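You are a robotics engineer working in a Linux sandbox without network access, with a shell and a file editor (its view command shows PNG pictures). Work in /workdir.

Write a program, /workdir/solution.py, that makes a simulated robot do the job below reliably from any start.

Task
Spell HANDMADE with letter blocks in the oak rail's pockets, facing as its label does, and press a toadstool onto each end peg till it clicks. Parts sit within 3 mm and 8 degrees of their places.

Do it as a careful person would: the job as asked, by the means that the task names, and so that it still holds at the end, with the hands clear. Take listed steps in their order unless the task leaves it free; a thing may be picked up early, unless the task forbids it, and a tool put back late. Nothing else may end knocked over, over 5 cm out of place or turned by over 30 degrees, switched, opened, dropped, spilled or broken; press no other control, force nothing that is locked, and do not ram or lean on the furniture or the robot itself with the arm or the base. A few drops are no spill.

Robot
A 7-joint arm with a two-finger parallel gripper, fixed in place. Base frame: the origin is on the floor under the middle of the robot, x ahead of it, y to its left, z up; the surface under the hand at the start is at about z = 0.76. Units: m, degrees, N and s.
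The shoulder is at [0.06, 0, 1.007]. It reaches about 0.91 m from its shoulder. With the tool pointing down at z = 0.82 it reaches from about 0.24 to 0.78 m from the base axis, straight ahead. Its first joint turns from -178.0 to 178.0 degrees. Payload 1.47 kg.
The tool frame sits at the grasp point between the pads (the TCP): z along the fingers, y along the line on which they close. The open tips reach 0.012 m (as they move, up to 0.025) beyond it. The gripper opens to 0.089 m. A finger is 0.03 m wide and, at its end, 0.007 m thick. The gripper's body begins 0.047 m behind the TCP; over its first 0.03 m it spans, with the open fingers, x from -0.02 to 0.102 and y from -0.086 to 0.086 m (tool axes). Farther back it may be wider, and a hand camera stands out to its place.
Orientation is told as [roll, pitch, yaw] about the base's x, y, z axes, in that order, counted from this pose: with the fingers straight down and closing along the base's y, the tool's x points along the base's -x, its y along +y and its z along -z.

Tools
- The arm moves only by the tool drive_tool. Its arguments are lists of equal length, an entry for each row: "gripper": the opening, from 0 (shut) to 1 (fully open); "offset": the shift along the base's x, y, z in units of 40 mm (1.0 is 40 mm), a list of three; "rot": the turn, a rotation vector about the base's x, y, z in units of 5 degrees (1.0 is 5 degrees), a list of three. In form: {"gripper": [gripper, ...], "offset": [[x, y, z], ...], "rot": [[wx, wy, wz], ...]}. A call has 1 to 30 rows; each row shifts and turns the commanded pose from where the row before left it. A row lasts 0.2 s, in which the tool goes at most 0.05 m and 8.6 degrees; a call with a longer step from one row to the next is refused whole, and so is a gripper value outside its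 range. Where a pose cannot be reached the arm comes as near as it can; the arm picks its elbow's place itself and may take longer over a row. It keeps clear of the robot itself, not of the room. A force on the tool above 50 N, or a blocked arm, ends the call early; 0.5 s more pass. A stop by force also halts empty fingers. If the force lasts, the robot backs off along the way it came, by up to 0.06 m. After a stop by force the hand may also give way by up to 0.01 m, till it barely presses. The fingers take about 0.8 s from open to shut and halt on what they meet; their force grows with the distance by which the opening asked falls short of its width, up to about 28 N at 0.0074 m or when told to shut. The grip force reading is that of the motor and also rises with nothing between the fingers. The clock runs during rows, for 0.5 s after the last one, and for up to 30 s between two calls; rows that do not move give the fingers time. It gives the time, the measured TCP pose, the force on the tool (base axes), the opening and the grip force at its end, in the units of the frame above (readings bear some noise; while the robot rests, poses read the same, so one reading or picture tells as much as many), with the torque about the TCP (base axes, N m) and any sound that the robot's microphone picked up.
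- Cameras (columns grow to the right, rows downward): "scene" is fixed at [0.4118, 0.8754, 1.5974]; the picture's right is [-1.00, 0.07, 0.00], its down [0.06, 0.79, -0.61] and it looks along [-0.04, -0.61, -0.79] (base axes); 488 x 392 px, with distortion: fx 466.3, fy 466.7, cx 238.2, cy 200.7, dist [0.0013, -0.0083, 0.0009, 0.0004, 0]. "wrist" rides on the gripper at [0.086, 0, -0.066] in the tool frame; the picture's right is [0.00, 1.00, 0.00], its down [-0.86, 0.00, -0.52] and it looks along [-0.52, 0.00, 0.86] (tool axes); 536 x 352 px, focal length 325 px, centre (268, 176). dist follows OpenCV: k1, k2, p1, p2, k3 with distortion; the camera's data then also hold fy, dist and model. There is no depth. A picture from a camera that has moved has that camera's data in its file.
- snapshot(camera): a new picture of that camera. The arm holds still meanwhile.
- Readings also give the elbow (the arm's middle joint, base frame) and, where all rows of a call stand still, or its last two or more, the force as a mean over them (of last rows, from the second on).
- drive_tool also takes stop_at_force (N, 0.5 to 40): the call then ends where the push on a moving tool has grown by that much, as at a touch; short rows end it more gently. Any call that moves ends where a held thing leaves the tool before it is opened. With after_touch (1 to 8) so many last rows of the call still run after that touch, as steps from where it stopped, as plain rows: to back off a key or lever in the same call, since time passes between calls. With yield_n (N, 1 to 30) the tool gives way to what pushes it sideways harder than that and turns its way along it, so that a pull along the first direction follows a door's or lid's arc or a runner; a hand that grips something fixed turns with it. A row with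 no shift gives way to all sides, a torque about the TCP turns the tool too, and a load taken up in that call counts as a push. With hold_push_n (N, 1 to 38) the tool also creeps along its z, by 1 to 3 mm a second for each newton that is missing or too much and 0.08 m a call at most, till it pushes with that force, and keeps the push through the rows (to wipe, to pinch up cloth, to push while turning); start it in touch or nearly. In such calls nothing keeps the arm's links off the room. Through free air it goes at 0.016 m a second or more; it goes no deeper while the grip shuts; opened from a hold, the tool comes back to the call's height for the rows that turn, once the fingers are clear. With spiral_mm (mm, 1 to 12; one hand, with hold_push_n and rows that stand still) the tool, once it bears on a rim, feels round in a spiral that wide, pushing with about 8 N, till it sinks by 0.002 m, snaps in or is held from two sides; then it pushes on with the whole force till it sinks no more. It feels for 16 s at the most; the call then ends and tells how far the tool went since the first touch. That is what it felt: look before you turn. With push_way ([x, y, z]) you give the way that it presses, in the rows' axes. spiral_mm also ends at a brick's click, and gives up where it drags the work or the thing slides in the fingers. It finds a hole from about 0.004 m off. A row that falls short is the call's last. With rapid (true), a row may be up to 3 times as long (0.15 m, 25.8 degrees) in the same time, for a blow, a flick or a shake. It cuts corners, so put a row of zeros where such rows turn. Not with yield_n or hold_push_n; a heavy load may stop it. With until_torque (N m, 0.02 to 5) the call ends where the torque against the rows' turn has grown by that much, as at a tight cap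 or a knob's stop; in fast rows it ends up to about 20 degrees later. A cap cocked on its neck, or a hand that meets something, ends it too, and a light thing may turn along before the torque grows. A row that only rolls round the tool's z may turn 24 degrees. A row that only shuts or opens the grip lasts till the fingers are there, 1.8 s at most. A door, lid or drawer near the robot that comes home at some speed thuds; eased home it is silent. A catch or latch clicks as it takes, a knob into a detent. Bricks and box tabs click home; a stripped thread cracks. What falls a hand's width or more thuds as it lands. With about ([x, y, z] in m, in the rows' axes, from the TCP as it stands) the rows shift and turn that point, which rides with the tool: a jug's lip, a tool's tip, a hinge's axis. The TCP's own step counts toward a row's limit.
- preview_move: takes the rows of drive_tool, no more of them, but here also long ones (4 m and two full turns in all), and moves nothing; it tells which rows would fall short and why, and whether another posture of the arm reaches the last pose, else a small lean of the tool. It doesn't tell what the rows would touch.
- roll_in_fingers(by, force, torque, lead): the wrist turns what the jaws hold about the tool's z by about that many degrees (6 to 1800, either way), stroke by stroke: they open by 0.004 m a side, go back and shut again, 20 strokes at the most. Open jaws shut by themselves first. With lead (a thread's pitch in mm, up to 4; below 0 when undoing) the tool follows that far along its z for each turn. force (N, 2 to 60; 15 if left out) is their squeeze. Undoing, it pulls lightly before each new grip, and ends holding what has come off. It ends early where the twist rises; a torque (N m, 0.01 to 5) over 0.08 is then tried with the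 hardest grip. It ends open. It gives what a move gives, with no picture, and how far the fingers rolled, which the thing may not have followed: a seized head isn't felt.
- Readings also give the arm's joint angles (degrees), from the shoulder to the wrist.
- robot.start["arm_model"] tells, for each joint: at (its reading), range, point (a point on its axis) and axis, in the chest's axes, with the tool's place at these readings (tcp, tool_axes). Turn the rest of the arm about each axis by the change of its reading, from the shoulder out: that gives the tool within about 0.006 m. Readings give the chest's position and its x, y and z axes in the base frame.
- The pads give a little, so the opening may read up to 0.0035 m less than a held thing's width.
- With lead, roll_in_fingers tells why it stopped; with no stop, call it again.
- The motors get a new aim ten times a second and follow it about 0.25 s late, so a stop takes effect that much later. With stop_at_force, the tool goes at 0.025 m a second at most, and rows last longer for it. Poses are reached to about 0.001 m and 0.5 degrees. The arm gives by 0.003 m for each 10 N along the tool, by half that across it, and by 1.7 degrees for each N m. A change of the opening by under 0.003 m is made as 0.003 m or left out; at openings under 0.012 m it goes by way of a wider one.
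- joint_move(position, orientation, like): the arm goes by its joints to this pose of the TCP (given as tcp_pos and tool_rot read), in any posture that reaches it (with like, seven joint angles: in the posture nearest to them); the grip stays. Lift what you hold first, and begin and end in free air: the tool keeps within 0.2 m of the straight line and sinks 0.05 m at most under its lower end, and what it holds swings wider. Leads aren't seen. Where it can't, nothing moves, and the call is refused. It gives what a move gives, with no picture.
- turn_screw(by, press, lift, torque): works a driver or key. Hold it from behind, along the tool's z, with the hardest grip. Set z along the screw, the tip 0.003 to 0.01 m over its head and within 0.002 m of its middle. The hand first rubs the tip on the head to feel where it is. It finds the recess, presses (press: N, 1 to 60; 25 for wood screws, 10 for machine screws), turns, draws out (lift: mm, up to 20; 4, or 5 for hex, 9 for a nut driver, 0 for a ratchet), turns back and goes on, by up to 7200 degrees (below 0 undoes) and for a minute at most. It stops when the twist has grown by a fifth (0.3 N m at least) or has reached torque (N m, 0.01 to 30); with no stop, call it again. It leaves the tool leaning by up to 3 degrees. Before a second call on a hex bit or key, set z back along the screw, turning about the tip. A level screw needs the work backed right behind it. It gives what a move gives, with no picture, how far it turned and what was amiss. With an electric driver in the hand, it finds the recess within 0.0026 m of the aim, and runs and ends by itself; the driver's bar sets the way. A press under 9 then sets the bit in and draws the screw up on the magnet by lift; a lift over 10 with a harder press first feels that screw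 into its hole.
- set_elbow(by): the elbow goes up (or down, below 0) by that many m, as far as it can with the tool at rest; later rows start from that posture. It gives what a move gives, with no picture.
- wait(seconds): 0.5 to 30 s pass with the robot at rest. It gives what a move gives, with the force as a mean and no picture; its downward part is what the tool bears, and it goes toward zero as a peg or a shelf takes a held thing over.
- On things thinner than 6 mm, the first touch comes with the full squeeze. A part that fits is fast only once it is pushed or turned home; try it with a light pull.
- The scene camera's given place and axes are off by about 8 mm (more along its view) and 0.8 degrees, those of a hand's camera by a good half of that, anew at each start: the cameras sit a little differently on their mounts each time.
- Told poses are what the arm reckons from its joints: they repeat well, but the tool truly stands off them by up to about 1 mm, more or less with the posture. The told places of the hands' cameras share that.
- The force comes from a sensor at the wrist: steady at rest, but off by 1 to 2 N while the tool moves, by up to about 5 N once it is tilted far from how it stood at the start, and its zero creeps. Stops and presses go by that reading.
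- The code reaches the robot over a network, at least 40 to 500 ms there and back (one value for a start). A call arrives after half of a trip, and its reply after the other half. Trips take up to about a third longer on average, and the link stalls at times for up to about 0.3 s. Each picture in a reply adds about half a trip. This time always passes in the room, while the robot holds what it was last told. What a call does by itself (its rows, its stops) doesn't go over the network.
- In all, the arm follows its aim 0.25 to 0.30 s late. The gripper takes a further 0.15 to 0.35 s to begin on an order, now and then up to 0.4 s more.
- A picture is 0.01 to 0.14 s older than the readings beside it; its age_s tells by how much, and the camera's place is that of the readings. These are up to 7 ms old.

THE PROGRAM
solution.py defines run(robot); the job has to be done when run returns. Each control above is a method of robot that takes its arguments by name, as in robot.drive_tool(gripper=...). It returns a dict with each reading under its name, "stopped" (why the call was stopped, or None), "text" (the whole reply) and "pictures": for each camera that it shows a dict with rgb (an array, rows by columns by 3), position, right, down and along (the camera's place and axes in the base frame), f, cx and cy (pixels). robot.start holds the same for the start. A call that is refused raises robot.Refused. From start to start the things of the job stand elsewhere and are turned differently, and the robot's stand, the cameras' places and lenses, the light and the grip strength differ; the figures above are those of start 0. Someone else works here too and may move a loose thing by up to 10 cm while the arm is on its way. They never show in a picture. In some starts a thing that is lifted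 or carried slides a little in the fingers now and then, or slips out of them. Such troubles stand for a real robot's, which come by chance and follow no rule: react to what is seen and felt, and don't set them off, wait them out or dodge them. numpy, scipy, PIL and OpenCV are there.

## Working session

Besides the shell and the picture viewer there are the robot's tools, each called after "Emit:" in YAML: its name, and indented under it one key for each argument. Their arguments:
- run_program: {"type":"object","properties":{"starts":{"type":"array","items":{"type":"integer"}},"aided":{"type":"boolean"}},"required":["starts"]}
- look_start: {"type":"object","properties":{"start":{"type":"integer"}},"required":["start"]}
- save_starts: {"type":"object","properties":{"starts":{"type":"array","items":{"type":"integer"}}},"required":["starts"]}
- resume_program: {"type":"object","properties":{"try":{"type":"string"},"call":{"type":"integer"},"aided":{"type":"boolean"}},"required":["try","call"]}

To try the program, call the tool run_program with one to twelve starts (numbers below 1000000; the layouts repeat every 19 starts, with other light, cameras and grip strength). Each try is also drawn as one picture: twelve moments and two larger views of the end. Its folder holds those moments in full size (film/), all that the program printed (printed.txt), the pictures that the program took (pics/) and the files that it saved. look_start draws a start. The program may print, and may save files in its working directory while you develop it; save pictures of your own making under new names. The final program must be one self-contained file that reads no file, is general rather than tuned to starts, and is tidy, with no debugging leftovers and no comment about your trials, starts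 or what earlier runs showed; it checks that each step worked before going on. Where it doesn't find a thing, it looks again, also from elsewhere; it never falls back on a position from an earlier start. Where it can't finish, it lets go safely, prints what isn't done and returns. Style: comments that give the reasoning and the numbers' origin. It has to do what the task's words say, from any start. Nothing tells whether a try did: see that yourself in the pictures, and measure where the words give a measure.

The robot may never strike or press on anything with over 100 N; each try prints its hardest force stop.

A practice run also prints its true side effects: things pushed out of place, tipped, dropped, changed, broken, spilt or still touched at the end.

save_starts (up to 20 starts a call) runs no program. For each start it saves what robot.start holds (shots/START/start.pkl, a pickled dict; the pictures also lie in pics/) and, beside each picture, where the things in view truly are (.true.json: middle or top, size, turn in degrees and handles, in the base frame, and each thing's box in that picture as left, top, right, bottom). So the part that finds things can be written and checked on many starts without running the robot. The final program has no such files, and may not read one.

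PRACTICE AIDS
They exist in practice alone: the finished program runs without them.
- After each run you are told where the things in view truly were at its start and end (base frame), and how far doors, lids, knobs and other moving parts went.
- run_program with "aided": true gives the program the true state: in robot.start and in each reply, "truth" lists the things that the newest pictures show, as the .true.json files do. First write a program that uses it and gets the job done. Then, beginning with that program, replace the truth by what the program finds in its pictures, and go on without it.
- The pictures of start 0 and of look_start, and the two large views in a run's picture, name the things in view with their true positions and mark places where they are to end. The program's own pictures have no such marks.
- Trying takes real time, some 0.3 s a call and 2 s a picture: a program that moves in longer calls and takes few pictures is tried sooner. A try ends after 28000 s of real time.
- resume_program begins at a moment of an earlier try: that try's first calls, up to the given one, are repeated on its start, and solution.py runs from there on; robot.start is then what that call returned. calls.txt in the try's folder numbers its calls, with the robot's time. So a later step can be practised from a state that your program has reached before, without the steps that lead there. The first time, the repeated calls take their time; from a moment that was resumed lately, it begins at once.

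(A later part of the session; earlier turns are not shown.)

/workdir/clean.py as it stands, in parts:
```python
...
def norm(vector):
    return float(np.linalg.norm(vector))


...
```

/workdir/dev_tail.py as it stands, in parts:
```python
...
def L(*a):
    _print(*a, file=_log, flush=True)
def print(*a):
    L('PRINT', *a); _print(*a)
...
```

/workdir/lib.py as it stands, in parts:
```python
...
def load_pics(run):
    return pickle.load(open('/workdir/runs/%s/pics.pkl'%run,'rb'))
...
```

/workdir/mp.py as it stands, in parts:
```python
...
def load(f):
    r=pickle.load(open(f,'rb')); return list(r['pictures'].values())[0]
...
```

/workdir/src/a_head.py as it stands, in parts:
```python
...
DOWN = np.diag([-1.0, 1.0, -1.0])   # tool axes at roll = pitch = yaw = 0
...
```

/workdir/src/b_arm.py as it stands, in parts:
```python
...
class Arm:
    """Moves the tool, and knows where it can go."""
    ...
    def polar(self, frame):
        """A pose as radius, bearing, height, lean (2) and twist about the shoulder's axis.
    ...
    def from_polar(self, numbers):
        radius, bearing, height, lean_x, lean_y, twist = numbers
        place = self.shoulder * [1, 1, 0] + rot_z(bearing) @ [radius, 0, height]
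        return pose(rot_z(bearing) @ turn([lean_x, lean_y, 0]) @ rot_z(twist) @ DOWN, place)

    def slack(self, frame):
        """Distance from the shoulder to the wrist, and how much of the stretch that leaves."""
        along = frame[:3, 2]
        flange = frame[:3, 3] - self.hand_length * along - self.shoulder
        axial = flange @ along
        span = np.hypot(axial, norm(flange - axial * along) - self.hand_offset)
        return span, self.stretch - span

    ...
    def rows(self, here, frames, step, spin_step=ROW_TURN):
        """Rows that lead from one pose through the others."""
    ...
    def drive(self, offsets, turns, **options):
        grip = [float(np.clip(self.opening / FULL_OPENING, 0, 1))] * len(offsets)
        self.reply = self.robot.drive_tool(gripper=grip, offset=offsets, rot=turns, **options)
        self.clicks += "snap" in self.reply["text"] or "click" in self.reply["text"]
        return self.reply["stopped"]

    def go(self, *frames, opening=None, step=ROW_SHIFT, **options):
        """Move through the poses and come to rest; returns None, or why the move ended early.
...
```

```bash
cd /workdir && cat > t14.py <<'E'
from lib import *
st=pickle.load(open('shots/6/start.pkl','rb'))
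class R: start=st
arm=Arm(R)
print(st['arm_model']['range'])
for run in ('011_start25','011_start37'):
    P=load_pics(run)
    for i in (0,1,2,5,6,13,14,15):
        print(run,i,P[i]['tool'][:3,3],arm.polar(P[i]['tool']),arm.slack(P[i]['tool']))
E
python3 t14.py; cat runs/011_start25/pics/004_wrist.json | head -50; grep -n "" runs/011_start25/printed.txt | head
```

```text
[[-175.0, 175.0], [-116.0, 118.0], [-175.0, 175.0], [-3.0, 181.0], [-175.0, 175.0], [-95.0, 178.0], [-175.0, 175.0]]
011_start25 0 [ 0.48 -0.05  1.02] [   0.43   -6.06    1.02    0.      0.   -353.94] (np.float64(0.43791844409332104), np.float64(0.21092688902426748))
011_start25 1 [0.51 0.03 1.03] [   0.45    3.9     1.03    0.42    0.05 -308.59] (np.float64(0.4589349582230891), np.float64(0.1899103748944994))
011_start25 2 [0.51 0.03 1.03] [   0.45    3.9     1.03    0.5    -0.02 -308.59] (np.float64(0.4586099619042349), np.float64(0.1902353712133536))
011_start25 5 [0.51 0.03 1.02] [   0.45    3.98    1.02    0.65    0.5  -308.28] (np.float64(0.4593094556640021), np.float64(0.1895358774535864))
011_start25 6 [0.51 0.03 1.02] [   0.45    4.1     1.02    0.67    0.37 -307.9 ] (np.float64(0.4569036992411418), np.float64(0.1919416338764467))
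011_start25 13 [0.51 0.04 1.02] [   0.45    4.68    1.02    0.77    0.67 -307.98] (np.float64(0.4582513798619663), np.float64(0.19059395325562223))
011_start25 14 [0.51 0.04 1.09] [   0.45    4.55    1.09    0.77    0.67 -307.85] (np.float64(0.49838975736836333), np.float64(0.1504555757492252))
011_start25 15 [0.51 0.04 1.09] [   0.45    4.54    1.09    0.77    0.67 -307.84] (np.float64(0.49811224392494374), np.float64(0.15073308919264478))
011_start37 0 [ 0.41 -0.06  1.05] [   0.35   -9.49    1.05   -0.1    -0.02 -350.41] (np.float64(0.39832074407021306), np.float64(0.25052458904737546))
011_start37 1 [0.46 0.02 1.05] [   0.4     2.2     1.05    0.58    0.04 -296.7 ] (np.float64(0.429158167292598), np.float64(0.21968716582499054))
011_start37 2 [0.46 0.02 1.05] [   0.4     2.2     1.05    0.58    0.04 -296.7 ] (np.float64(0.42923274554056207), np.float64(0.21961258757702645))
011_start37 5 [0.46 0.02 1.05] [   0.4     2.2     1.05    0.58    0.04 -296.7 ] (np.float64(0.42923274554056207), np.float64(0.21961258757702645))
011_start37 6 [0.45 0.02 1.05] [   0.39    2.31    1.05    0.58    0.05 -296.31] (np.float64(0.42830886868743806), np.float64(0.22053646443015046))
011_start37 13 [0.45 0.02 1.05] [   0.39    2.31    1.05    0.58    0.05 -296.31] (np.float64(0.42830886868743806), np.float64(0.22053646443015046))
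011_start37 14 [0.45 0.02 1.05] [   0.39    2.29    1.05    0.58    0.05 -296.29] (np.float64(0.4283064802256865), np.float64(0.220538852891902))
011_start37 15 [0.45 0.02 1.05] [   0.39    2.31    1.05    0.58    0.05 -296.31] (np.float64(0.42830886868743806), np.float64(0.22053646443015046))
{"position": [0.4595, -0.0425, 1.0915], "right": [-0.8224, 0.5688, 0.0046], "down": [0.4868, 0.6996, 0.523], "along": [0.2943, 0.4324, -0.8523], "f": 325.1, "cx": 268.0, "cy": 176.0, "age_s": 0.036}1:H: the fingers didn't close on it as they should
2:H: the fingers didn't close on it as they should
3:H: the fingers didn't close on it as they should
4:H: the fingers didn't close on it as they should
5:H: the fingers didn't close on it as they should
6:H: the fingers didn't close on it as they should
7:H: the fingers didn't close on it as they should
8:A: the fingers didn't close on it as they should
9:A: the fingers didn't close on it as they should
10:A: the fingers didn't close on it as they should
```

View /workdir/runs/011_start25/film.png

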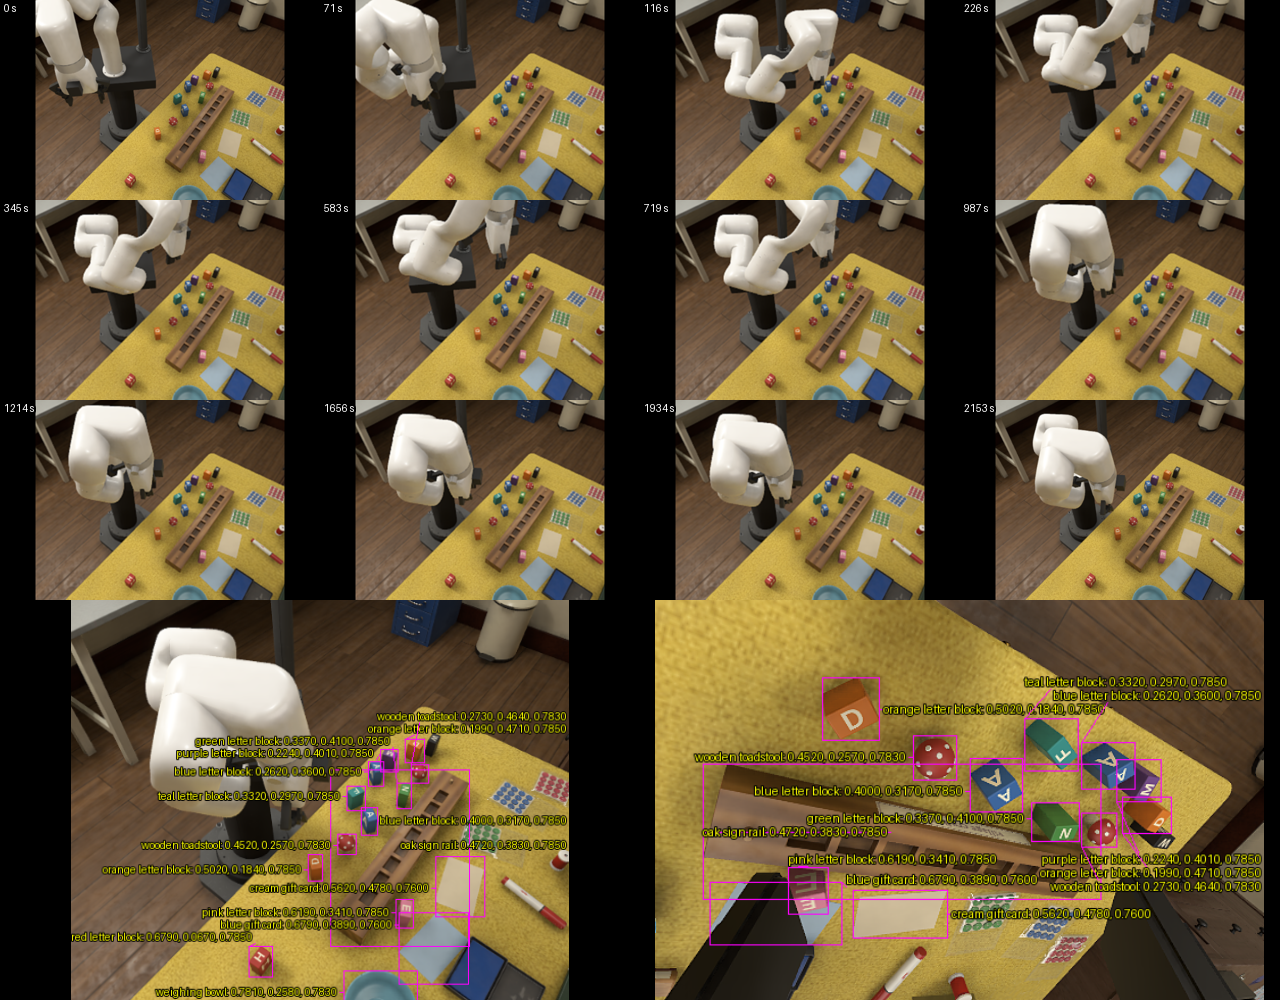

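Emit:
save_starts:
  starts: [25,37,44,56,63,75,82,94,19,20,24,38]

```text
shots/25: start.pkl, pics/000_scene.true.json, pics/000_wrist.true.json
shots/37: start.pkl, pics/000_scene.true.json, pics/000_wrist.true.json
shots/44: start.pkl, pics/000_scene.true.json, pics/000_wrist.true.json
shots/56: start.pkl, pics/000_scene.true.json, pics/000_wrist.true.json
shots/63: start.pkl, pics/000_scene.true.json, pics/000_wrist.true.json
shots/75: start.pkl, pics/000_scene.true.json, pics/000_wrist.true.json
shots/82: start.pkl, pics/000_scene.true.json, pics/000_wrist.true.json
shots/94: start.pkl, pics/000_scene.true.json, pics/000_wrist.true.json
shots/19: start.pkl, pics/000_scene.true.json, pics/000_wrist.true.json
shots/20: start.pkl, pics/000_scene.true.json, pics/000_wrist.true.json
shots/24: start.pkl, pics/000_scene.true.json, pics/000_wrist.true.json
shots/38: start.pkl, pics/000_scene.true.json, pics/000_wrist.true.json
```

```bash
cd /workdir && python3 - <<'E'
import pickle,glob
import numpy as np
for s in sorted(int(d.split('/')[-1]) for d in glob.glob('shots/*')):
    st=pickle.load(open('shots/%d/start.pkl'%s,'rb'))
    print(s,s%19,st['tcp_pos'],st['tool_rot'],st['joint angles'])
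print(st.keys())
E
```

```text
0 0 [0.2649, 0.461, 1.0892] [0.0, 0.0, 0.0] [65.9, 5.4, 0.2, 90.5, -0.1, 84.2, -114.0]
1 1 [0.3395, 0.1344, 1.0687] [-0.1, 0.0, 0.0] [62.5, -37.8, -25.9, 129.5, -15.7, 85.7, -137.2]
2 2 [0.2566, 0.4628, 1.0849] [0.0, 0.0, 0.0] [66.9, 5.0, 0.1, 91.7, 0.0, 83.3, -112.9]
3 3 [0.3875, 0.2527, 1.0775] [0.0, 0.0, 0.1] [41.2, -12.7, -3.1, 112.1, -0.7, 80.5, -141.8]
4 4 [0.0483, 0.3888, 1.1066] [0.0, 0.0, 0.1] [89.5, -16.8, 1.8, 111.2, 0.5, 85.6, -88.8]
5 5 [0.1388, 0.4842, 1.0529] [0.0, 0.0, 0.0] [80.0, 2.2, 0.7, 100.3, 0.0, 77.6, -99.2]
6 6 [0.3722, 0.3832, 1.1084] [0.0, 0.0, 0.0] [50.0, 3.8, 0.9, 89.2, -0.1, 86.9, -129.1]
7 7 [0.3701, 0.1285, 1.0819] [0.0, 0.0, 0.0] [69.6, -35.4, -33.6, 123.4, -18.7, 87.4, -137.9]
8 8 [0.4083, 0.0171, 1.0837] [0.0, 0.0, 0.1] [77.8, -48.0, -47.6, 119.4, -33.5, 96.2, -142.6]
9 9 [0.3686, 0.1603, 1.1134] [0.0, 0.0, 0.1] [67.2, -29.2, -28.7, 116.2, -13.5, 89.9, -138.5]
10 10 [0.2575, 0.3647, 1.0718] [0.0, 0.0, 0.0] [60.3, -12.5, 1.0, 112.9, 0.3, 79.6, -118.7]
11 11 [0.1865, 0.4159, 1.0192] [0.0, 0.0, -0.1] [71.7, -8.3, 1.2, 117.4, 0.2, 71.0, -107.0]
12 12 [0.3757, 0.2702, 1.0933] [0.0, 0.0, 0.1] [43.7, -12.1, -2.8, 108.9, -0.6, 83.1, -139.0]
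13 13 [0.2597, 0.3129, 1.0155] [0.0, 0.0, 0.1] [57.9, -20.6, -0.4, 129.5, -0.1, 71.1, -122.5]
14 14 [0.3926, 0.0891, 1.1159] [-0.2, 0.1, 0.0] [85.5, -42.8, -44.2, 114.4, -28.6, 98.3, -134.5]
15 15 [0.3762, 0.1081, 1.0909] [0.0, 0.0, 0.2] [68.7, -36.4, -34.7, 121.9, -19.8, 89.3, -140.3]
16 16 [0.2427, 0.4529, 1.1135] [0.0, 0.0, 0.1] [67.7, 2.8, 0.4, 89.6, 0.0, 87.6, -112.0]
17 17 [0.3559, 0.1455, 1.0862] [-0.1, 0.0, 0.1] [64.7, -33.6, -27.6, 123.7, -14.9, 87.0, -138.0]
18 18 [0.3589, 0.3413, 1.0274] [0.0, 0.0, 0.0] [48.0, -4.8, 0.8, 112.3, 0.1, 72.5, -131.3]
19 0 [0.3847, 0.0734, 1.1118] [0.0, 0.0, 0.0] [79.3, -43.6, -41.6, 117.1, -27.4, 97.4, -137.2]
20 1 [0.4518, 0.1841, 1.0554] [0.0, 0.1, 0.1] [98.5, -22.8, -61.7, 111.3, -20.1, 80.6, -137.8]
24 5 [0.043, 0.5292, 1.0911] [-0.1, 0.1, -0.1] [90.5, 10.8, 1.5, 83.2, -0.2, 86.0, -87.9]
25 6 [0.4849, -0.0451, 1.0215] [0.0, 0.0, 0.0] [81.0, -40.2, -67.1, 116.0, -36.8, 83.7, -155.4]
37 18 [0.4087, -0.0583, 1.0459] [-0.1, 0.0, 0.1] [69.7, -53.3, -51.8, 124.3, -39.2, 94.2, -151.0]
38 0 [0.4634, -0.1285, 1.0254] [0.0, 0.0, -0.1] [-51.5, -12.5, 30.8, 118.6, 6.7, 72.3, 156.7]
44 6 [0.0855, 0.4912, 1.0718] [0.0, 0.0, 0.0] [86.2, 2.5, 0.8, 96.8, 0.0, 80.7, -93.0]
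56 18 [0.1815, 0.3074, 1.0891] [-0.1, 0.0, 0.0] [67.2, -28.4, 1.0, 123.6, 0.4, 84.9, -112.0]
63 6 [0.4315, 0.3154, 1.0624] [0.0, 0.0, 0.0] [38.3, 1.5, 2.1, 99.6, -0.1, 78.9, -139.6]
75 18 [0.0987, 0.3533, 1.0334] [0.0, 0.0, 0.0] [83.6, -24.1, 0.1, 129.4, 0.1, 74.6, -96.3]
82 6 [0.4743, 0.2458, 1.1013] [-0.1, 0.0, 0.1] [25.8, 1.0, 4.9, 93.7, -0.2, 85.3, -149.3]
94 18 [0.1886, 0.4775, 1.101] [0.0, 0.0, 0.1] [73.6, 3.7, 1.4, 90.6, -0.1, 85.7, -105.1]
dict_keys(['stopped', 'text', 'time', 'tcp_pos', 'tool_rot', 'wrist_force', 'torque', 'gripper_width', 'gripper_force', 'joint angles', 'elbow', 'chest position', 'chest axes', 'pictures', 'arm_model'])
```

```bash
cd /workdir && cat src/a_head.py src/a2_models.py src/b_arm.py > solution.py && cat >> solution.py <<'E'

def run(robot):
    arm=Arm(robot)
    p=arm.polar(arm.tool); print('start',p,robot.start['joint angles'])
    q=p.copy(); q[5]=-200; q[1]=30
    off,turns=arm.rows(arm.tool,[arm.from_polar(q)],0.045)
    print(arm.drive(off[:30],turns[:30])); print({k:v for k,v in arm.reply.items() if k not in('pictures',)})
    def jm(q):
        goal=arm.from_polar(q)
        rpy=Rotation.from_matrix(goal[:3,:3]@DOWN).as_euler('xyz',degrees=True)
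        try:
            arm.reply=robot.joint_move(position=goal[:3,3].tolist(),orientation=rpy.tolist(),like=[q[1],-10,0,110,0,80,-180-q[5]])
            print(arm.reply['text']); print(arm.polar(arm.tool))
        except robot.Refused as e: print('refused',e)
    jm(np.array([0.42,p[1],1.08,0,0,-180]))
    jm(np.array([0.42,40,1.08,0,0,-90]))
    # out of reach
    q=np.array([0.9,40,1.08,0,0,-90]); print(arm.go(arm.from_polar(q))); print(arm.reply['text'])
    jm(np.array([0.42,40,1.08,0,0,-270]))
E
```

```text
(no output)
```

Emit:
run_program:
  starts: [25,38]
  aided: true

```text
start 25: the program ran to its end; ended at 16 s after 5 calls; force stops 0; side effects: none; picture: runs/013_start25/film.png
truly, at the start (base frame, m): oak sign rail middle [0.472, 0.383, 0.785], turned -43.0 degrees; red letter block middle [0.679, 0.067, 0.785], turned 140.0 degrees; blue letter block middle [0.4, 0.317, 0.785], turned 11.0 degrees; green letter block middle [0.337, 0.41, 0.785], turned 154.0 degrees; orange letter block middle [0.502, 0.184, 0.785], turned -175.0 degrees; purple letter block middle [0.224, 0.401, 0.785], turned -123.0 degrees; blue letter block middle [0.262, 0.36, 0.785], turned 9.0 degrees; orange letter block middle [0.199, 0.471, 0.785], turned -133.0 degrees; pink letter block middle [0.619, 0.341, 0.785], turned -19.0 degrees; wooden toadstool middle [0.273, 0.464, 0.783], turned 108.0 degrees; wooden toadstool middle [0.452, 0.257, 0.783], turned -42.0 degrees; teal letter block middle [0.332, 0.297, 0.785], turned -65.0 degrees
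truly, at the end (base frame, m): oak sign rail middle [0.472, 0.383, 0.785], turned -43.0 degrees; red letter block middle [0.679, 0.067, 0.785], turned 140.0 degrees; blue letter block middle [0.4, 0.317, 0.785], turned 11.0 degrees; green letter block middle [0.337, 0.41, 0.785], turned 154.0 degrees; orange letter block middle [0.502, 0.184, 0.785], turned -175.0 degrees; purple letter block middle [0.224, 0.401, 0.785], turned -123.0 degrees; blue letter block middle [0.262, 0.36, 0.785], turned 9.0 degrees; orange letter block middle [0.199, 0.471, 0.785], turned -133.0 degrees; pink letter block middle [0.619, 0.341, 0.785], turned -19.0 degrees; wooden toadstool middle [0.273, 0.464, 0.783], turned 108.0 degrees; wooden toadstool middle [0.452, 0.257, 0.783], turned -42.0 degrees; teal letter block middle [0.332, 0.297, 0.785], turned -65.0 degrees; cream gift card middle [0.562, 0.478, 0.76], turned -31.0 degrees; black letter block middle [0.184, 0.523, 0.785], turned -39.0 degrees; bag of carded green buttons middle [0.464, 0.585, 0.765], turned -31.0 degrees
}, {'name': 'wooden toadstool', 'centre': [0.273, 0.464, 0.783], 'size': [0.038, 0.038, 0.047], 'yaw': 108.0, 'tilt': 0, 'foot_top_z': [0.76, 0.807]}, {'name': 'wooden toadstool', 'centre': [0.452, 0.257, 0.783], 'size': [0.038, 0.038, 0.047], 'yaw': -42.0, 'tilt': 0, 'foot_top_z': [0.76, 0.807]}, {'name': 'teal letter block', 'centre': [0.332, 0.297, 0.785], 'size': [0.034, 0.022, 0.05], 'yaw': -65.0, 'tilt': 0, 'foot_top_z': [0.76, 0.81]}, {'name': 'weighing bowl', 'centre': [0.781, 0.258, 0.783], 'size': [0.12, 0.117, 0.046], 'yaw': -45.0, 'tilt': 0, 'foot_top_z': [0.76, 0.806]}]}
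time: 7.2
tcp_pos: [0.478, -0.0448, 1.0798]
tool_rot: [0.0, 0.0, 173.7]
wrist_force: [0.3, 0.1, 0.0]
torque: [-0.01, 0.04, 0.01]
gripper_width: 0.0888
gripper_force: 0.1
joint angles: [-5.1, -11.3, -0.9, 110.5, -0.2, 80.9, 0.3]
elbow: [0.0539, -0.0002, 1.3051]
chest position: [0.0001, -0.0001, 1.007]
chest axes: [[1.0, 0.0, 0.0], [0.0, 1.0, 0.0], [0.0, 0.0, 1.0]]
[   0.42028383   -6.10533727    1.0798        0.            0.
 -180.19466273]
time: 9.8
tcp_pos: [0.382, 0.2701, 1.0802]
tool_rot: [0.1, 0.1, -49.7]
wrist_force: [-0.2, 0.0, 0.2]
torque: [0.0, -0.04, 0.0]
gripper_width: 0.0888
gripper_force: 0.0
joint angles: [39.7, -11.4, 0.3, 110.6, 0.1, 80.8, -90.3]
elbow: [0.055, -0.004, 1.3049]
chest position: [0.0001, -0.0001, 1.007]
chest axes: [[1.0, 0.0001, 0.0], [-0.0001, 1.0, 0.0], [0.0, 0.0, 1.0]]
[  0.42027092  40.00979903   1.0802       0.10050511  -0.09949227
 -89.7098863 ]
None
time: 11.8
tcp_pos: [0.5513, 0.412, 1.0792]
tool_rot: [0.0, 0.1, -49.9]
wrist_force: [-0.3, -0.1, -0.2]
torque: [0.03, -0.06, -0.01]
gripper_width: 0.0888
gripper_force: 0.1
joint angles: [39.8, 50.9, 0.7, 21.9, -0.5, 107.1, -90.0]
elbow: [0.26, 0.167, 1.151]
out of reach, approached as far as the arm can: row 6 (row 6: the arm is stretched; short by 0.041 m and 0.0 degrees)
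joints allow a turn about the tool's z of: [270.0, -90.0]
chest position: [0.0001, -0.0001, 1.007]
chest axes: [[1.0, 0.0, 0.0], [0.0, 1.0, 0.0], [0.0, 0.0, 1.0]]
time: 16.1
tcp_pos: [0.3822, 0.2697, 1.08]
tool_rot: [0.1, -0.2, 130.2]
wrist_force: [-0.4, -0.1, 0.2]
torque: [0.01, -0.06, -0.01]
gripper_width: 0.0888
gripper_force: 0.0
joint angles: [42.3, -11.3, -2.2, 110.4, -0.2, 81.0, 89.9]
elbow: [0.0571, -0.006, 1.3052]
chest position: [0.0001, -0.0001, 1.007]
chest axes: [[1.0, 0.0, 0.0], [0.0, 1.0, 0.0], [0.0, 0.0, 1.0]]
[ 4.20167169e-01  3.99504864e+01  1.08000000e+00  1.99562418e-01
  1.00870218e-01 -2.69750312e+02]

start 38: the program ran to its end; ended at 18 s after 5 calls; force stops 0; side effects: none; picture: runs/013_start38/film.png
truly, at the start (base frame, m): oak sign rail middle [0.551, 0.368, 0.785], turned -47.0 degrees; red letter block middle [0.736, 0.315, 0.785], turned -21.0 degrees; blue letter block middle [0.255, 0.438, 0.785], turned -85.0 degrees; green letter block middle [0.425, 0.37, 0.785], turned 87.0 degrees; orange letter block middle [0.62, 0.19, 0.785], turned 12.0 degrees; purple letter block middle [0.353, 0.416, 0.785], turned 47.0 degrees; blue letter block middle [0.644, 0.134, 0.785], turned -9.0 degrees; orange letter block middle [0.466, 0.276, 0.785], turned -148.0 degrees; pink letter block middle [0.67, 0.372, 0.785], turned 8.0 degrees; wooden toadstool middle [0.248, 0.615, 0.783], turned -46.0 degrees; wooden toadstool middle [0.767, 0.122, 0.783], turned 44.0 degrees
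truly, at the end (base frame, m): oak sign rail middle [0.551, 0.368, 0.785], turned -47.0 degrees; red letter block middle [0.736, 0.315, 0.785], turned -21.0 degrees; blue letter block middle [0.255, 0.438, 0.785], turned -85.0 degrees; green letter block middle [0.425, 0.37, 0.785], turned 87.0 degrees; orange letter block middle [0.62, 0.19, 0.785], turned 12.0 degrees; purple letter block middle [0.353, 0.416, 0.785], turned 47.0 degrees; blue letter block middle [0.644, 0.134, 0.785], turned -9.0 degrees; orange letter block middle [0.466, 0.276, 0.785], turned -148.0 degrees; pink letter block middle [0.67, 0.372, 0.785], turned 8.0 degrees; wooden toadstool middle [0.248, 0.615, 0.783], turned -46.0 degrees; wooden toadstool middle [0.767, 0.122, 0.783], turned 44.0 degrees; teal letter block middle [0.403, 0.297, 0.785], turned -65.0 degrees; black letter block middle [0.254, 0.523, 0.785], turned -39.0 degrees
 'centre': [0.767, 0.122, 0.783], 'size': [0.038, 0.038, 0.047], 'yaw': 44.0, 'tilt': 0, 'foot_top_z': [0.76, 0.807]}, {'name': 'teal letter block', 'centre': [0.403, 0.297, 0.785], 'size': [0.034, 0.022, 0.05], 'yaw': -65.0, 'tilt': 0, 'foot_top_z': [0.76, 0.81]}, {'name': 'cream gift card', 'centre': [0.633, 0.478, 0.76], 'size': [0.115, 0.076, 0.001], 'yaw': -31.0, 'tilt': 0, 'foot_top_z': [0.76, 0.761]}, {'name': 'black letter block', 'centre': [0.254, 0.523, 0.785], 'size': [0.034, 0.022, 0.05], 'yaw': -39.0, 'tilt': 0, 'foot_top_z': [0.76, 0.81]}]}
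time: 7.5
tcp_pos: [0.4596, -0.1294, 1.0803]
tool_rot: [-0.3, 0.3, 162.4]
wrist_force: [-0.1, -0.1, 0.0]
torque: [0.01, 0.01, -0.01]
gripper_width: 0.0889
gripper_force: 0.0
joint angles: [-17.2, -11.6, -0.8, 110.8, 0.1, 80.6, -0.4]
elbow: [0.0529, 0.0019, 1.3051]
chest position: [0.0001, -0.0002, 1.0071]
chest axes: [[1.0, -0.0002, 0.0], [0.0002, 1.0, 0.0], [0.0, 0.0, 1.0]]
[   0.41990325  -17.93441099    1.0803        0.30174721   -0.29824118
 -179.66480361]
time: 10.3
tcp_pos: [0.3814, 0.27, 1.0797]
tool_rot: [-0.1, -0.1, -49.7]
wrist_force: [0.4, 0.1, 0.0]
torque: [-0.01, 0.07, -0.01]
gripper_width: 0.0889
gripper_force: 0.2
joint angles: [40.7, -11.3, -0.6, 110.5, -0.2, 81.0, -90.1]
elbow: [0.0559, -0.0042, 1.3052]
chest position: [0.0001, -0.0001, 1.0071]
chest axes: [[1.0, 0.0001, 0.0], [-0.0001, 1.0, 0.0], [0.0, 0.0, 1.0]]
[  0.41974719  40.05199927   1.0797      -0.1004318    0.09956627
 -89.75208654]
None
time: 12.8
tcp_pos: [0.5509, 0.4116, 1.0799]
tool_rot: [0.0, 0.0, -49.9]
wrist_force: [0.5, -0.2, -0.4]
torque: [0.03, 0.08, 0.0]
gripper_width: 0.0889
gripper_force: 0.1
joint angles: [39.9, 49.7, 0.6, 24.1, -0.4, 106.2, -90.0]
elbow: [0.2571, 0.165, 1.1562]
out of reach, approached as far as the arm can: row 6 (row 6: the arm is stretched; short by 0.041 m and 0.0 degrees)
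joints allow a turn about the tool's z of: [270.0, -90.0]
chest position: [0.0001, -0.0001, 1.0071]
chest axes: [[1.0, 0.0, 0.0], [0.0, 1.0, 0.0], [0.0, 0.0, 1.0]]
time: 17.4
tcp_pos: [0.3813, 0.2697, 1.0806]
tool_rot: [-0.2, 0.0, 130.0]
wrist_force: [0.3, 0.5, 0.0]
torque: [-0.07, 0.05, 0.0]
gripper_width: 0.0889
gripper_force: 0.0
joint angles: [43.2, -11.7, -2.8, 110.8, -0.6, 80.7, 90.5]
elbow: [0.0562, -0.0069, 1.3051]
chest position: [0.0001, -0.0001, 1.0071]
chest axes: [[1.0, 0.0, 0.0], [0.0, 1.0, 0.0], [0.0, 0.0, 1.0]]
[ 4.19477628e-01  4.00294226e+01  1.08060000e+00 -1.02704177e-04
 -1.99999974e-01 -2.70029423e+02]
```

```bash
cd /workdir && for s in 21 23 26 28 29 30 31 33 35 36; do echo == $s; grep -E "PRINT|GONE|SEARCH|FIND_RAIL|SET_DOWN" runs/011_start$s/log.txt | cut -c1-150; done
```

```text
== 21
PRINT HANDMADE is spelt and both toadstools have clicked home.
== 23
PRINT D: it slipped out of the fingers
 SEARCH
 FIND_RAIL_AGAIN
PRINT E: there is no room for the fingers
PRINT HANDMADE is spelt and both toadstools have clicked home.
== 26
PRINT HANDMADE is spelt and both toadstools have clicked home.
== 28
PRINT HANDMADE is spelt and both toadstools have clicked home.
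== 29
PRINT HANDMADE is spelt and both toadstools have clicked home.
== 30
 SET_DOWN
PRINT HANDMADE is spelt and both toadstools have clicked home.
== 31
PRINT HANDMADE is spelt and both toadstools have clicked home.
== 33
PRINT HANDMADE is spelt and both toadstools have clicked home.
== 35
PRINT D: it slipped out of the fingers
 SEARCH
    GONE D None [304.8 -60.7 -22.9][ 90.5  52.7 -90.5]
PRINT D: it isn't as it was last seen
 SEARCH
 SET_DOWN
PRINT toadstool: there is no room for the fingers
PRINT HANDMADE is spelt and both toadstools have clicked home.
== 36
PRINT H: it slipped out of the fingers
 SEARCH
PRINT D: it slipped out of the fingers
 SEARCH
PRINT HANDMADE is spelt and both toadstools have clicked home.
```

```bash
cd /workdir && grep -n -B14 -A75 -m1 "slipped" runs/011_start23/log.txt | cut -c1-190
```

```text
136-    railfit [ 0.1 -0.   0.2][ 0.   0.  -0.1] share 1.00 n 103
137-   FIT release N [-65.7   0.4  13.1][ 0.   0.  -0.2] moved [0.5 0.  0.1] share 0.90 n 88 err [0.3 1.4 0.7] yaw -46/-46 tilt 0/0
138-FILL 3 D cpu 16
139- PICK D [  44.8 -170.4  -15.5][  0.   0. 152.] lean 0->0 w 0.022 0.038 goal [-22.  -0.  13.][0. 0. 0.] 3 cpu 17
140-    go t=155.2 n=22  tcp [332.1 203.6 873.6] F [-0.2, -0.4, 0.1] w 0.038  
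141-  PIC 28 wrist
142-    railfit [ 0.   0.  -0.4][0. 0. 0.] share 0.00 n 0
143-    go t=159.6 n=16 {'stop_at_force': 3.5} tcp [333.4 204.7 808.7] F [-0.3, -0.6, 0.5] w 0.038  
144-    go t=161.1 n=1  tcp [333.4 204.7 808.8] F [-0.5, -0.5, 1.1] w 0.0221  
145-  PIC 29 wrist
146-    held D slid [-0.2  0.9 -0. ] [-0.2 -0.3 -0.1] share 0.98 err [0.5 0.7 0. ] yaw 106/106 tilt 0/0
147-    go t=163.6 n=8  tcp [333.5 204.4 909.6] F [-0.2, -0.4, -0.1] w 0.0221 held [  46.  -169.1   85.3][ -0.4  -0.1 152.3] 
148- INSERT
149-    go t=165.5 n=22  tcp [359.7 247.3 909.7] F [-0.2, -0.4, 0.2] w 0.0 held [  33.8 -121.    85.3][ -0.4   3.9 111.3] stopped in row 7: the held thing left the tool; the commanded pose i
150:PRINT D: it slipped out of the fingers
151- PUT_BACK
152-FILL 3 D cpu 17
153- SEARCH
154-    go t=168.2 n=10  tcp [ 338.5  271.4 1000.4] F [-0.1, -0.7, 0.4] w 0.0888  
155-  PIC 30 wrist
156-    NEW D [  37.  -140.2  -15.4][  0.    0.  127.6]
157-    go t=171.2 n=7  tcp [306.7 238.6 886.7] F [-0.9, -0.3, -0.2] w 0.0888  
158-  PIC 31 wrist
159-    railfit [-0.5  0.6 -0.1][ 0.  0. -0.] share 0.95 n 213
160-    go t=176.8 n=22  tcp [389.9 241.1 886.6] F [-0.1, -0.9, 0.6] w 0.0888  
161-  PIC 32 wrist
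162-    railfit [-0.   0.3 -0.2][0. 0. 0.] share 1.00 n 28
163- PICK D [  36.9 -140.8  -15.2][ -0.   -0.  127.2] lean 0->0 w 0.022 0.038 goal [-22.   0.  13.][0. 0. 0.] 3 cpu 18
164-    go t=180.3 n=11  tcp [346.3 230.6 873.8] F [-0.5, -0.6, 0.4] w 0.038  
165-  PIC 33 wrist
166-    railfit [ 0.  -2.1 -0.1][0.  0.  0.2] share 0.92 n 12
167-    go t=184.7 n=16 {'stop_at_force': 3.5} tcp [347.7 229.8 808.5] F [-0.2, -0.6, 0.4] w 0.038  
168-    go t=186.3 n=1  tcp [347.8 229.8 808.5] F [-0.1, -0.5, 0.6] w 0.0221  
169-  PIC 34 wrist
170-    held D slid [-0.2  0.2 -0. ] [-0.1 -0.2 -0.1] share 0.93 err [0.2 0.3 0.1] yaw 81/81 tilt 0/0
171-    go t=188.8 n=8  tcp [347.9 229.7 910.2] F [-0.3, -0.5, 0.0] w 0.0221 held [  37.6 -140.9   86.5][ -0.3   0.1 127.1] 
172- INSERT
173-    go t=192.9 n=17  tcp [413.3 377.3 910.2] F [0.2, -0.8, 0.5] w 0.0221 held [-21.7   2.7  86.7][-9.5  5.8  0.5] 
174-  PIC 35 wrist
175-    held D slid [-1.6 -1.2 -0.2] [ 0.2 -0.4 -0. ] share 0.97 err [0.4 1.5 0.2] yaw -46/-46 tilt 11/11
176-    railfit [-0.1 -0.1 -0.2][0. 0. 0.] share 1.00 n 109
177-    go t=196.9 n=13 {'stop_at_force': 3.5} tcp [414.5 375.1 859.3] F [0.4, -0.7, 0.3] w 0.0221 held [-20.6   3.3  36.1][-9.4  5.8  0.5] 
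178-  PIC 36 wrist
179-    held D slid [-0.1  0.2  0.2] [ 0.1  0.  -0. ] share 0.97 err [0.4 2.  0.1] yaw -46/-46 tilt 11/11
180-    railfit [-0.1 -0.   0.1][ 0.   0.  -0.1] share 0.98 n 85
181-    go t=198.7 n=3  tcp [414.3 375.4 855.6] F [0.2, -0.7, 0.6] w 0.0221 held [-21.1   2.9  32.2][-9.8  6.   0.5] 
182-    go t=201.4 n=10 {'stop_at_force': 3.5} tcp [414.7 375.4 845.5] F [1.2, -1.1, 1.0] w 0.0221 held [-20.8   3.3  22.1][-9.7  5.9  0.4] 
183-    go t=204.9 n=14  tcp [407.7 373.4 844.8] F [-3.9, 0.5, 0.4] w 0.0221 held [-22.    0.8  21.1][0.  0.5 0.2] 
184-    go t=207.2 n=9 {'stop_at_force': 6} tcp [407.3 373.2 836.8] F [-2.0, 1.3, 0.2] w 0.0221 held [-22.    0.4  13.1][0.2 0.2 0. ] stopped in row 8: the force on the tool changed by as mu
185- RELEASE
186-    go t=208.5 n=1  tcp [408.3 372.4 836.9] F [-0.4, -0.3, 0.4] w 0.0347  
187-    go t=210.4 n=6  tcp [407.8 373.  902.1] F [-0.3, -0.4, 0.3] w 0.0347  
188-  PIC 37 wrist
189-    railfit [0.2 0.  0.2][0.  0.  0.1] share 1.00 n 99
190-   FIT release D [-21.8   0.5  13.1][ 0.   0.  -0.2] moved [0.5 0.2 0.1] share 0.81 n 79 err [-0.1  0.9  0.6] yaw -46/-46 tilt 0/0
191-FILL 4 M cpu 19
192- PICK M [-222.3  -88.   -15.2][   0.     0.1 -113.5] lean 0->0 w 0.022 0.038 goal [22.  0. 13.][0. 0. 0.] 4 cpu 19
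193-    go t=217.5 n=30  tcp [215.  455.2 886.8] F [-0.3, -0.5, 0.4] w 0.038  
194-    go t=218.8 n=3  tcp [208.4 456.4 873.1] F [-0.4, -0.5, 0.5] w 0.038  
195-  PIC 38 wrist
196-    railfit [-0.1 -7.6 -0.1][ 0.   0.  -2.5] share 0.71 n 41
197-    go t=222.9 n=15 {'stop_at_force': 3.5} tcp [208.9 457.5 808.5] F [-0.5, -0.4, 0.2] w 0.038  
198-    go t=224.4 n=1  tcp [208.9 457.7 808.9] F [-0.6, -0.2, 0.8] w 0.0221  
199-  PIC 39 wrist
200-    held M slid [-0.2  2.4 -0.4] [-0.1 -0.3 -0.8] share 0.83 err [0.5 1.4 0.7] yaw -158/-159 tilt 0/0
201-    go t=226.9 n=8  tcp [208.8 457.2 910.6] F [-0.3, -0.2, -0.2] w 0.0221 held [-219.8  -88.3   87.1][   0.3    0.3 -109.4] 
202- INSERT
203-    go t=233.6 n=30  tcp [418.4 342.2 910.8] F [-0.6, -0.2, -0.1] w 0.0221 held [ 7.2 -3.5 87.3][ 9.3  5.1 15.1] 
204-    go t=234.9 n=3  tcp [430.2 331.7 910.8] F [-0.6, -0.3, -0.3] w 0.0221 held [22.6 -1.9 87.2][ 9.4  6.3 -0.3] 
205-  PIC 40 wrist
206-    held M slid [ 0.1 -2.3  3.9] [ 0.5 -0.4  0.3] share 0.90 err [-0.3  1.6  0.2] yaw -48/-49 tilt 12/12
207-    railfit [ 0.2 -1.1 -0.3][0.  0.  0.3] share 0.23 n 105
208- FIND_RAIL_AGAIN
209-    go t=241.1 n=24  tcp [ 429.6  338.4 1024.1] F [-0.5, -0.4, 0.2] w 0.0221 held [ 12.6  -1.2 197. ][  -8.1   -1.1 -178.9] 
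210-  PIC 41 wrist
211-    go t=246.9 n=24  tcp [ 406.3  366.  1023.6] F [-0.3, -0.3, -0.4] w 0.0221 held [-13.8   1.4 196.5][ 0.3 -4.9  0.8] 
212-  PIC 42 wrist
213-    railfit [ 0.5  7.8 -0.4][0.  0.  2.3] share 0.93 n 198
214-    railfit [44.4  9.5 -0.6][0.  0.  2.3] share 0.92 n 178
215-    railfit [-43.8   5.3  -0.9][ 0.   0.  -0.3] share 0.31 n 235
216-    railfit [34.  11.6 -0.4][ 0.   0.  -2.8] share 0.34 n 182
217-    railfit [77.8  9.  -0.2][ 0.   0.  -2.9] share 0.33 n 197
218-    railfit [-9.4 13.7  0.2][ 0.   0.  -2.8] share 0.30 n 204
219-    railfit [-43.7   5.9  -0.7][0.  0.  2.3] share 0.83 n 239
220-    railfit [ 0.5  7.8 -0.4][0.  0.  2.3] share 0.93 n 198
221-    railfit [-87.5   3.8  -0.4][0.  0.  2.5] share 0.76 n 260
222-    go t=249.9 n=6  tcp [433.9 333.5 909.9] F [-0.7, -0.2, 0.0] w 0.0221 held [23.  -3.7 83.3][ 9.8  5.9 -0.7] 
223-  PIC 43 wrist
224-    held M slid [ 0.3  0.1 -0.4] [-0.1  0.1  0.2] share 0.94 err [0.7 0.9 0.6] yaw -47/-47 tilt 11/11
225-    railfit [-0.4 -0.4  0.4][0.  0.  0.2] share 0.99 n 102
```

```bash
cd /workdir && cat > t15.py <<'E'
from lib import *
import os
for run in sorted(os.listdir('runs')):
    if not run.startswith(('010','011')) or run.endswith(('25','37')): continue
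    P=load_pics(run); last={}; out=[]
    for i,p in enumerate(P):
        for t in p['truth'] or []:
            c=np.array(t['centre']); L=last.setdefault(t['name'],[])
            if any(norm(c-o)<0.004 for o in L): continue
            n_allowed=2 if t['name'].split()[0] in('blue','orange','wooden') and ('letter' in t['name'] or 'toad' in t['name']) else 1
            if len(L)>=n_allowed and c[2]<0.795: out.append((i,t['name'],c.round(3).tolist(),t['tilt']))
            L.append(c)
    print(run,out)
E
python3 t15.py | cut -c1-700; cat src/d_rail.py
```

```text
010_start1 []
010_start15 []
010_start3 []
010_start5 []
011_start21 []
011_start23 [(30, 'orange letter block', [0.348, 0.232, 0.785], 0)]
011_start26 []
011_start28 []
011_start29 []
011_start30 [(17, 'red letter block', [0.647, 0.186, 0.794], 2), (18, 'red letter block', [0.649, 0.186, 0.785], 0)]
011_start31 []
011_start33 []
011_start35 [(47, 'orange letter block', [0.652, 0.026, 0.777], 90), (50, 'orange letter block', [0.739, -0.016, 0.777], 90), (57, 'orange letter block', [0.678, -0.013, 0.793], 0), (58, 'orange letter block', [0.679, -0.014, 0.785], 0)]
011_start36 []
# ---------------------------------------------------------------- seeing the rail

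def rectangle(middle_x, size, spacing):
    """Points along a rectangle's sides with their outward normals."""
    rows = []
    for axis, side in itertools.product((0, 1), (-1, 1)):
        length = size[1 - axis] - 0.005
        for along in np.linspace(-length / 2, length / 2, max(3, int(length / spacing))):
            point, normal = np.array([middle_x, 0.0, 0.0]), np.zeros(3)
            point[axis] += side * size[axis] / 2
            point[1 - axis] += along
            normal[axis] = side
            rows.append(np.r_[point, normal])
    return np.array(rows)


POCKET_RIMS = np.concatenate([rectangle(x, POCKET, 0.004) for x in POCKET_X])
RAIL_RIMS = np.concatenate([POCKET_RIMS, rectangle(0, RAIL, 0.004)])


def rail_edges(view, rail, reach, others=()):
    points, outward = apply(rail, RAIL_RIMS[:, :3]), RAIL_RIMS[:, 3:] @ rail[:3, :3].T
    normals = unit(np.cross(np.cross(UP, outward), points - view.place))
    normals *= np.sign((normals * outward).sum(axis=1))[:, None]
    shown = view.shows(points, others, border=reach + 2, margin=0.002)
    in_pocket = np.arange(len(points)) < len(POCKET_RIMS)
    return Edges(view, points[shown], normals[shown], reach, darker=in_pocket[shown])


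def match_rail(view, guess, span, yaws, cell, others=(), margin=0.002):
    """Slide a drawing of the rail over the picture laid flat at the rail's height.

    Pockets count by their dark insides, the outline by any change of colour, the top by
    being wooden. Returns (score, frame); a whole rail in plain view scores about 1.2."""
    half = np.round((RAIL[:2] / 2 + 0.008) / cell).astype(int)
    x, y = np.meshgrid(*(np.arange(-n, n + 1) * cell for n in half))
    pocket_x = abs(x[..., None] - POCKET_X).min(axis=2)
    pockets = ramp(pocket_x - POCKET[0] / 2, cell, -cell) * ramp(abs(y) - POCKET[1] / 2, cell, -cell)
    top = ramp(abs(x) - RAIL[0] / 2, cell, -cell) * ramp(abs(y) - RAIL[1] / 2, cell, -cell)
    drawings = [-np.gradient(pockets, axis=1), -np.gradient(pockets, axis=0),
                abs(np.gradient(top, axis=1)), abs(np.gradient(top, axis=0)), top - pockets]
    drawings = [(weight * d / abs(d).sum()).astype(np.float32)
                for weight, d in zip((0.5, 0.4, 0.25, 0.4, 0.6), drawings)]
    # Where the picture could show a part of the drawing and doesn't, that counts against the place.
    drawings.append(-0.3 * sum(abs(d) for d in drawings))
    layers = np.dstack([np.log(view.rgb + 0.05), view.paint("wood")])
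    valid = view.uncovered(others, margin)
    best = (-np.inf, guess)
    for yaw in yaws:
        plane, extent = guess @ pose(rot_z(yaw)), half * cell + span
        flat = view.flatten(layers, plane, extent, cell)
        seen = cv2.erode(view.flatten(valid, plane, extent, cell), np.ones((5, 5))) > 0.99
        slopes = [cv2.Sobel(flat[..., :3], -1, *order) / 8 for order in ((1, 0), (0, 1))]
        features = [np.clip(s.mean(axis=2) / 0.1, -1, 1) for s in slopes]
        features += [np.clip(np.linalg.norm(s, axis=2) / 0.15, 0, 1) for s in slopes]
        features += [flat[..., 3], np.float32(1)]
        score = sum(cv2.matchTemplate(f * seen, d, cv2.TM_CCORR) for f, d in zip(features, drawings))
        _, peak, _, at = cv2.minMaxLoc(score)
        if peak > best[0]:
            shift = (np.array(at) - (np.array(score.shape[::-1]) - 1) / 2) * cell
            best = (peak, plane @ pose(place=[*shift, 0]))
    return best


def search_rail(view, level):
    """The best place for the rail anywhere in a picture."""
    middle = view.on_level(view.size / 2, level)
    _, rail = match_rail(view, pose(place=middle), 0.5, np.arange(-90, 90, 3.0), 0.004)
    return match_rail(view, rail, 0.05, np.arange(-3, 3.1, 0.75), 0.002)


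def count_pockets(views, rail):
    """One view of a part of the rail can be off by whole pockets; all views together settle it."""
    places = [rail @ pose(place=[k * (POCKET_X[1] - POCKET_X[0]), 0, 0]) for k in range(-3, 4)]
    return max(places, key=lambda p: sum(match_rail(v, p, 0.018, [0], 0.003, margin=0.007)[0] for v in views))


def calibrate(views, rail):
    """Find the rail's pose and the wrist camera's true mount together, from views on all sides.

    The mount's priors are the task's (5 mm, more along its view, and 0.6 degrees). Each view also gets a small error
    of its own, since the arm stands up to 1 mm off the pose that it tells."""
    used, sightings = [], []
    for view in views:
        _, seen = match_rail(view, rail, 0.02, (-1.5, 0, 1.5), 0.0015, margin=0.007)
        seen, edges = fit(seen, lambda frame, reach, v=view: [rail_edges(v, frame, reach)],
                          freedom((8, 8, 8), (0.7, 0.7, 1.5)), (8, 6, 4, 3, 2))
        share, count = support(edges)
        if share > 0.6 and count > 70:
            used.append(view)
            sightings.append((edges[0], seen))
    mount, slips = np.eye(4), [np.eye(4) for _ in used]
    sigma = np.r_[freedom((50, 50, 1.0), (0.1, 0.1, 5)), freedom((5, 5, 9), (0.6, 0.6, 0.6)),
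                  np.tile(freedom((0.4, 0.4, 0.4), (0.05, 0.05, 0.05)), len(used))]
    state = np.zeros(len(sigma))
    for reach in (None, None, 3, 2, 2) if used else ():
        rows, offsets = [], []
        for k, view in enumerate(used):
            camera = view.told @ mount @ slips[k]
            if reach:
                view.frame = camera
                edges = rail_edges(view, rail, reach)
                seen, gap = rail, 0.0
            else:
                # At first the edges are those of the view's own fit, which may lie many pixels off.
                edges, seen = sightings[k]
                expected = apply(view.frame @ inverse(camera) @ rail @ inverse(seen), edges.points)
                gap = (edges.gradients * (edges.points - expected)).sum(axis=1)
            block = np.zeros((len(edges.points), len(sigma)))
            block[:, :6] = edges.by_motion(seen[:3, 3], np.eye(3))
            block[:, 6:12] = block[:, 12 + 6 * k:18 + 6 * k] = -edges.by_motion(view.place, view.frame[:3, :3])
            good = edges.found if reach else edges.agreeing()
            rows.append(block[good])
            offsets.append((edges.offsets + gap)[good])
        step = solve(np.concatenate(rows), np.concatenate(offsets), state, sigma, 0.4 if reach else 3.0)
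        state += step
        rail = moved(rail, step[:6], np.eye(3))
        mount, *slips = [f @ moved(np.eye(4), s, np.eye(3)) for f, s in zip([mount] + slips, step[6:].reshape(-1, 6))]
    for view in views:
        view.frame = view.told @ mount
    return pose(rot_z(heading(rail[:3, 0])), rail[:3, 3]), mount, len(used)


def label_contrast(views, rail, side):
    """How much paler than the bare wood beside it the middle of a long side looks, or None if unseen.

    The label covers +-0.1 m along the rail, from 9 to 33 mm under the top."""
    x, z = np.meshgrid(np.arange(-0.2, 0.2, 0.004), (-0.016, -0.021, -0.026))
    points = apply(rail, np.stack([x, np.full_like(x, side * RAIL[1] / 2), z], axis=-1))
    middle, beside = [], []
    for view in views:
        facing = unit(view.place - points) @ rail[:3, 1] * side > 0.2
        shown = view.shows(points) & facing
        saturation = view.sample(view.hsv, view.project(points))[..., 1]
        middle += list(saturation[shown & (abs(x) < 0.09)])
        beside += list(saturation[shown & (abs(x) > 0.11)])
    return np.median(beside) - np.median(middle) if min(len(middle), len(beside)) > 40 else None
```

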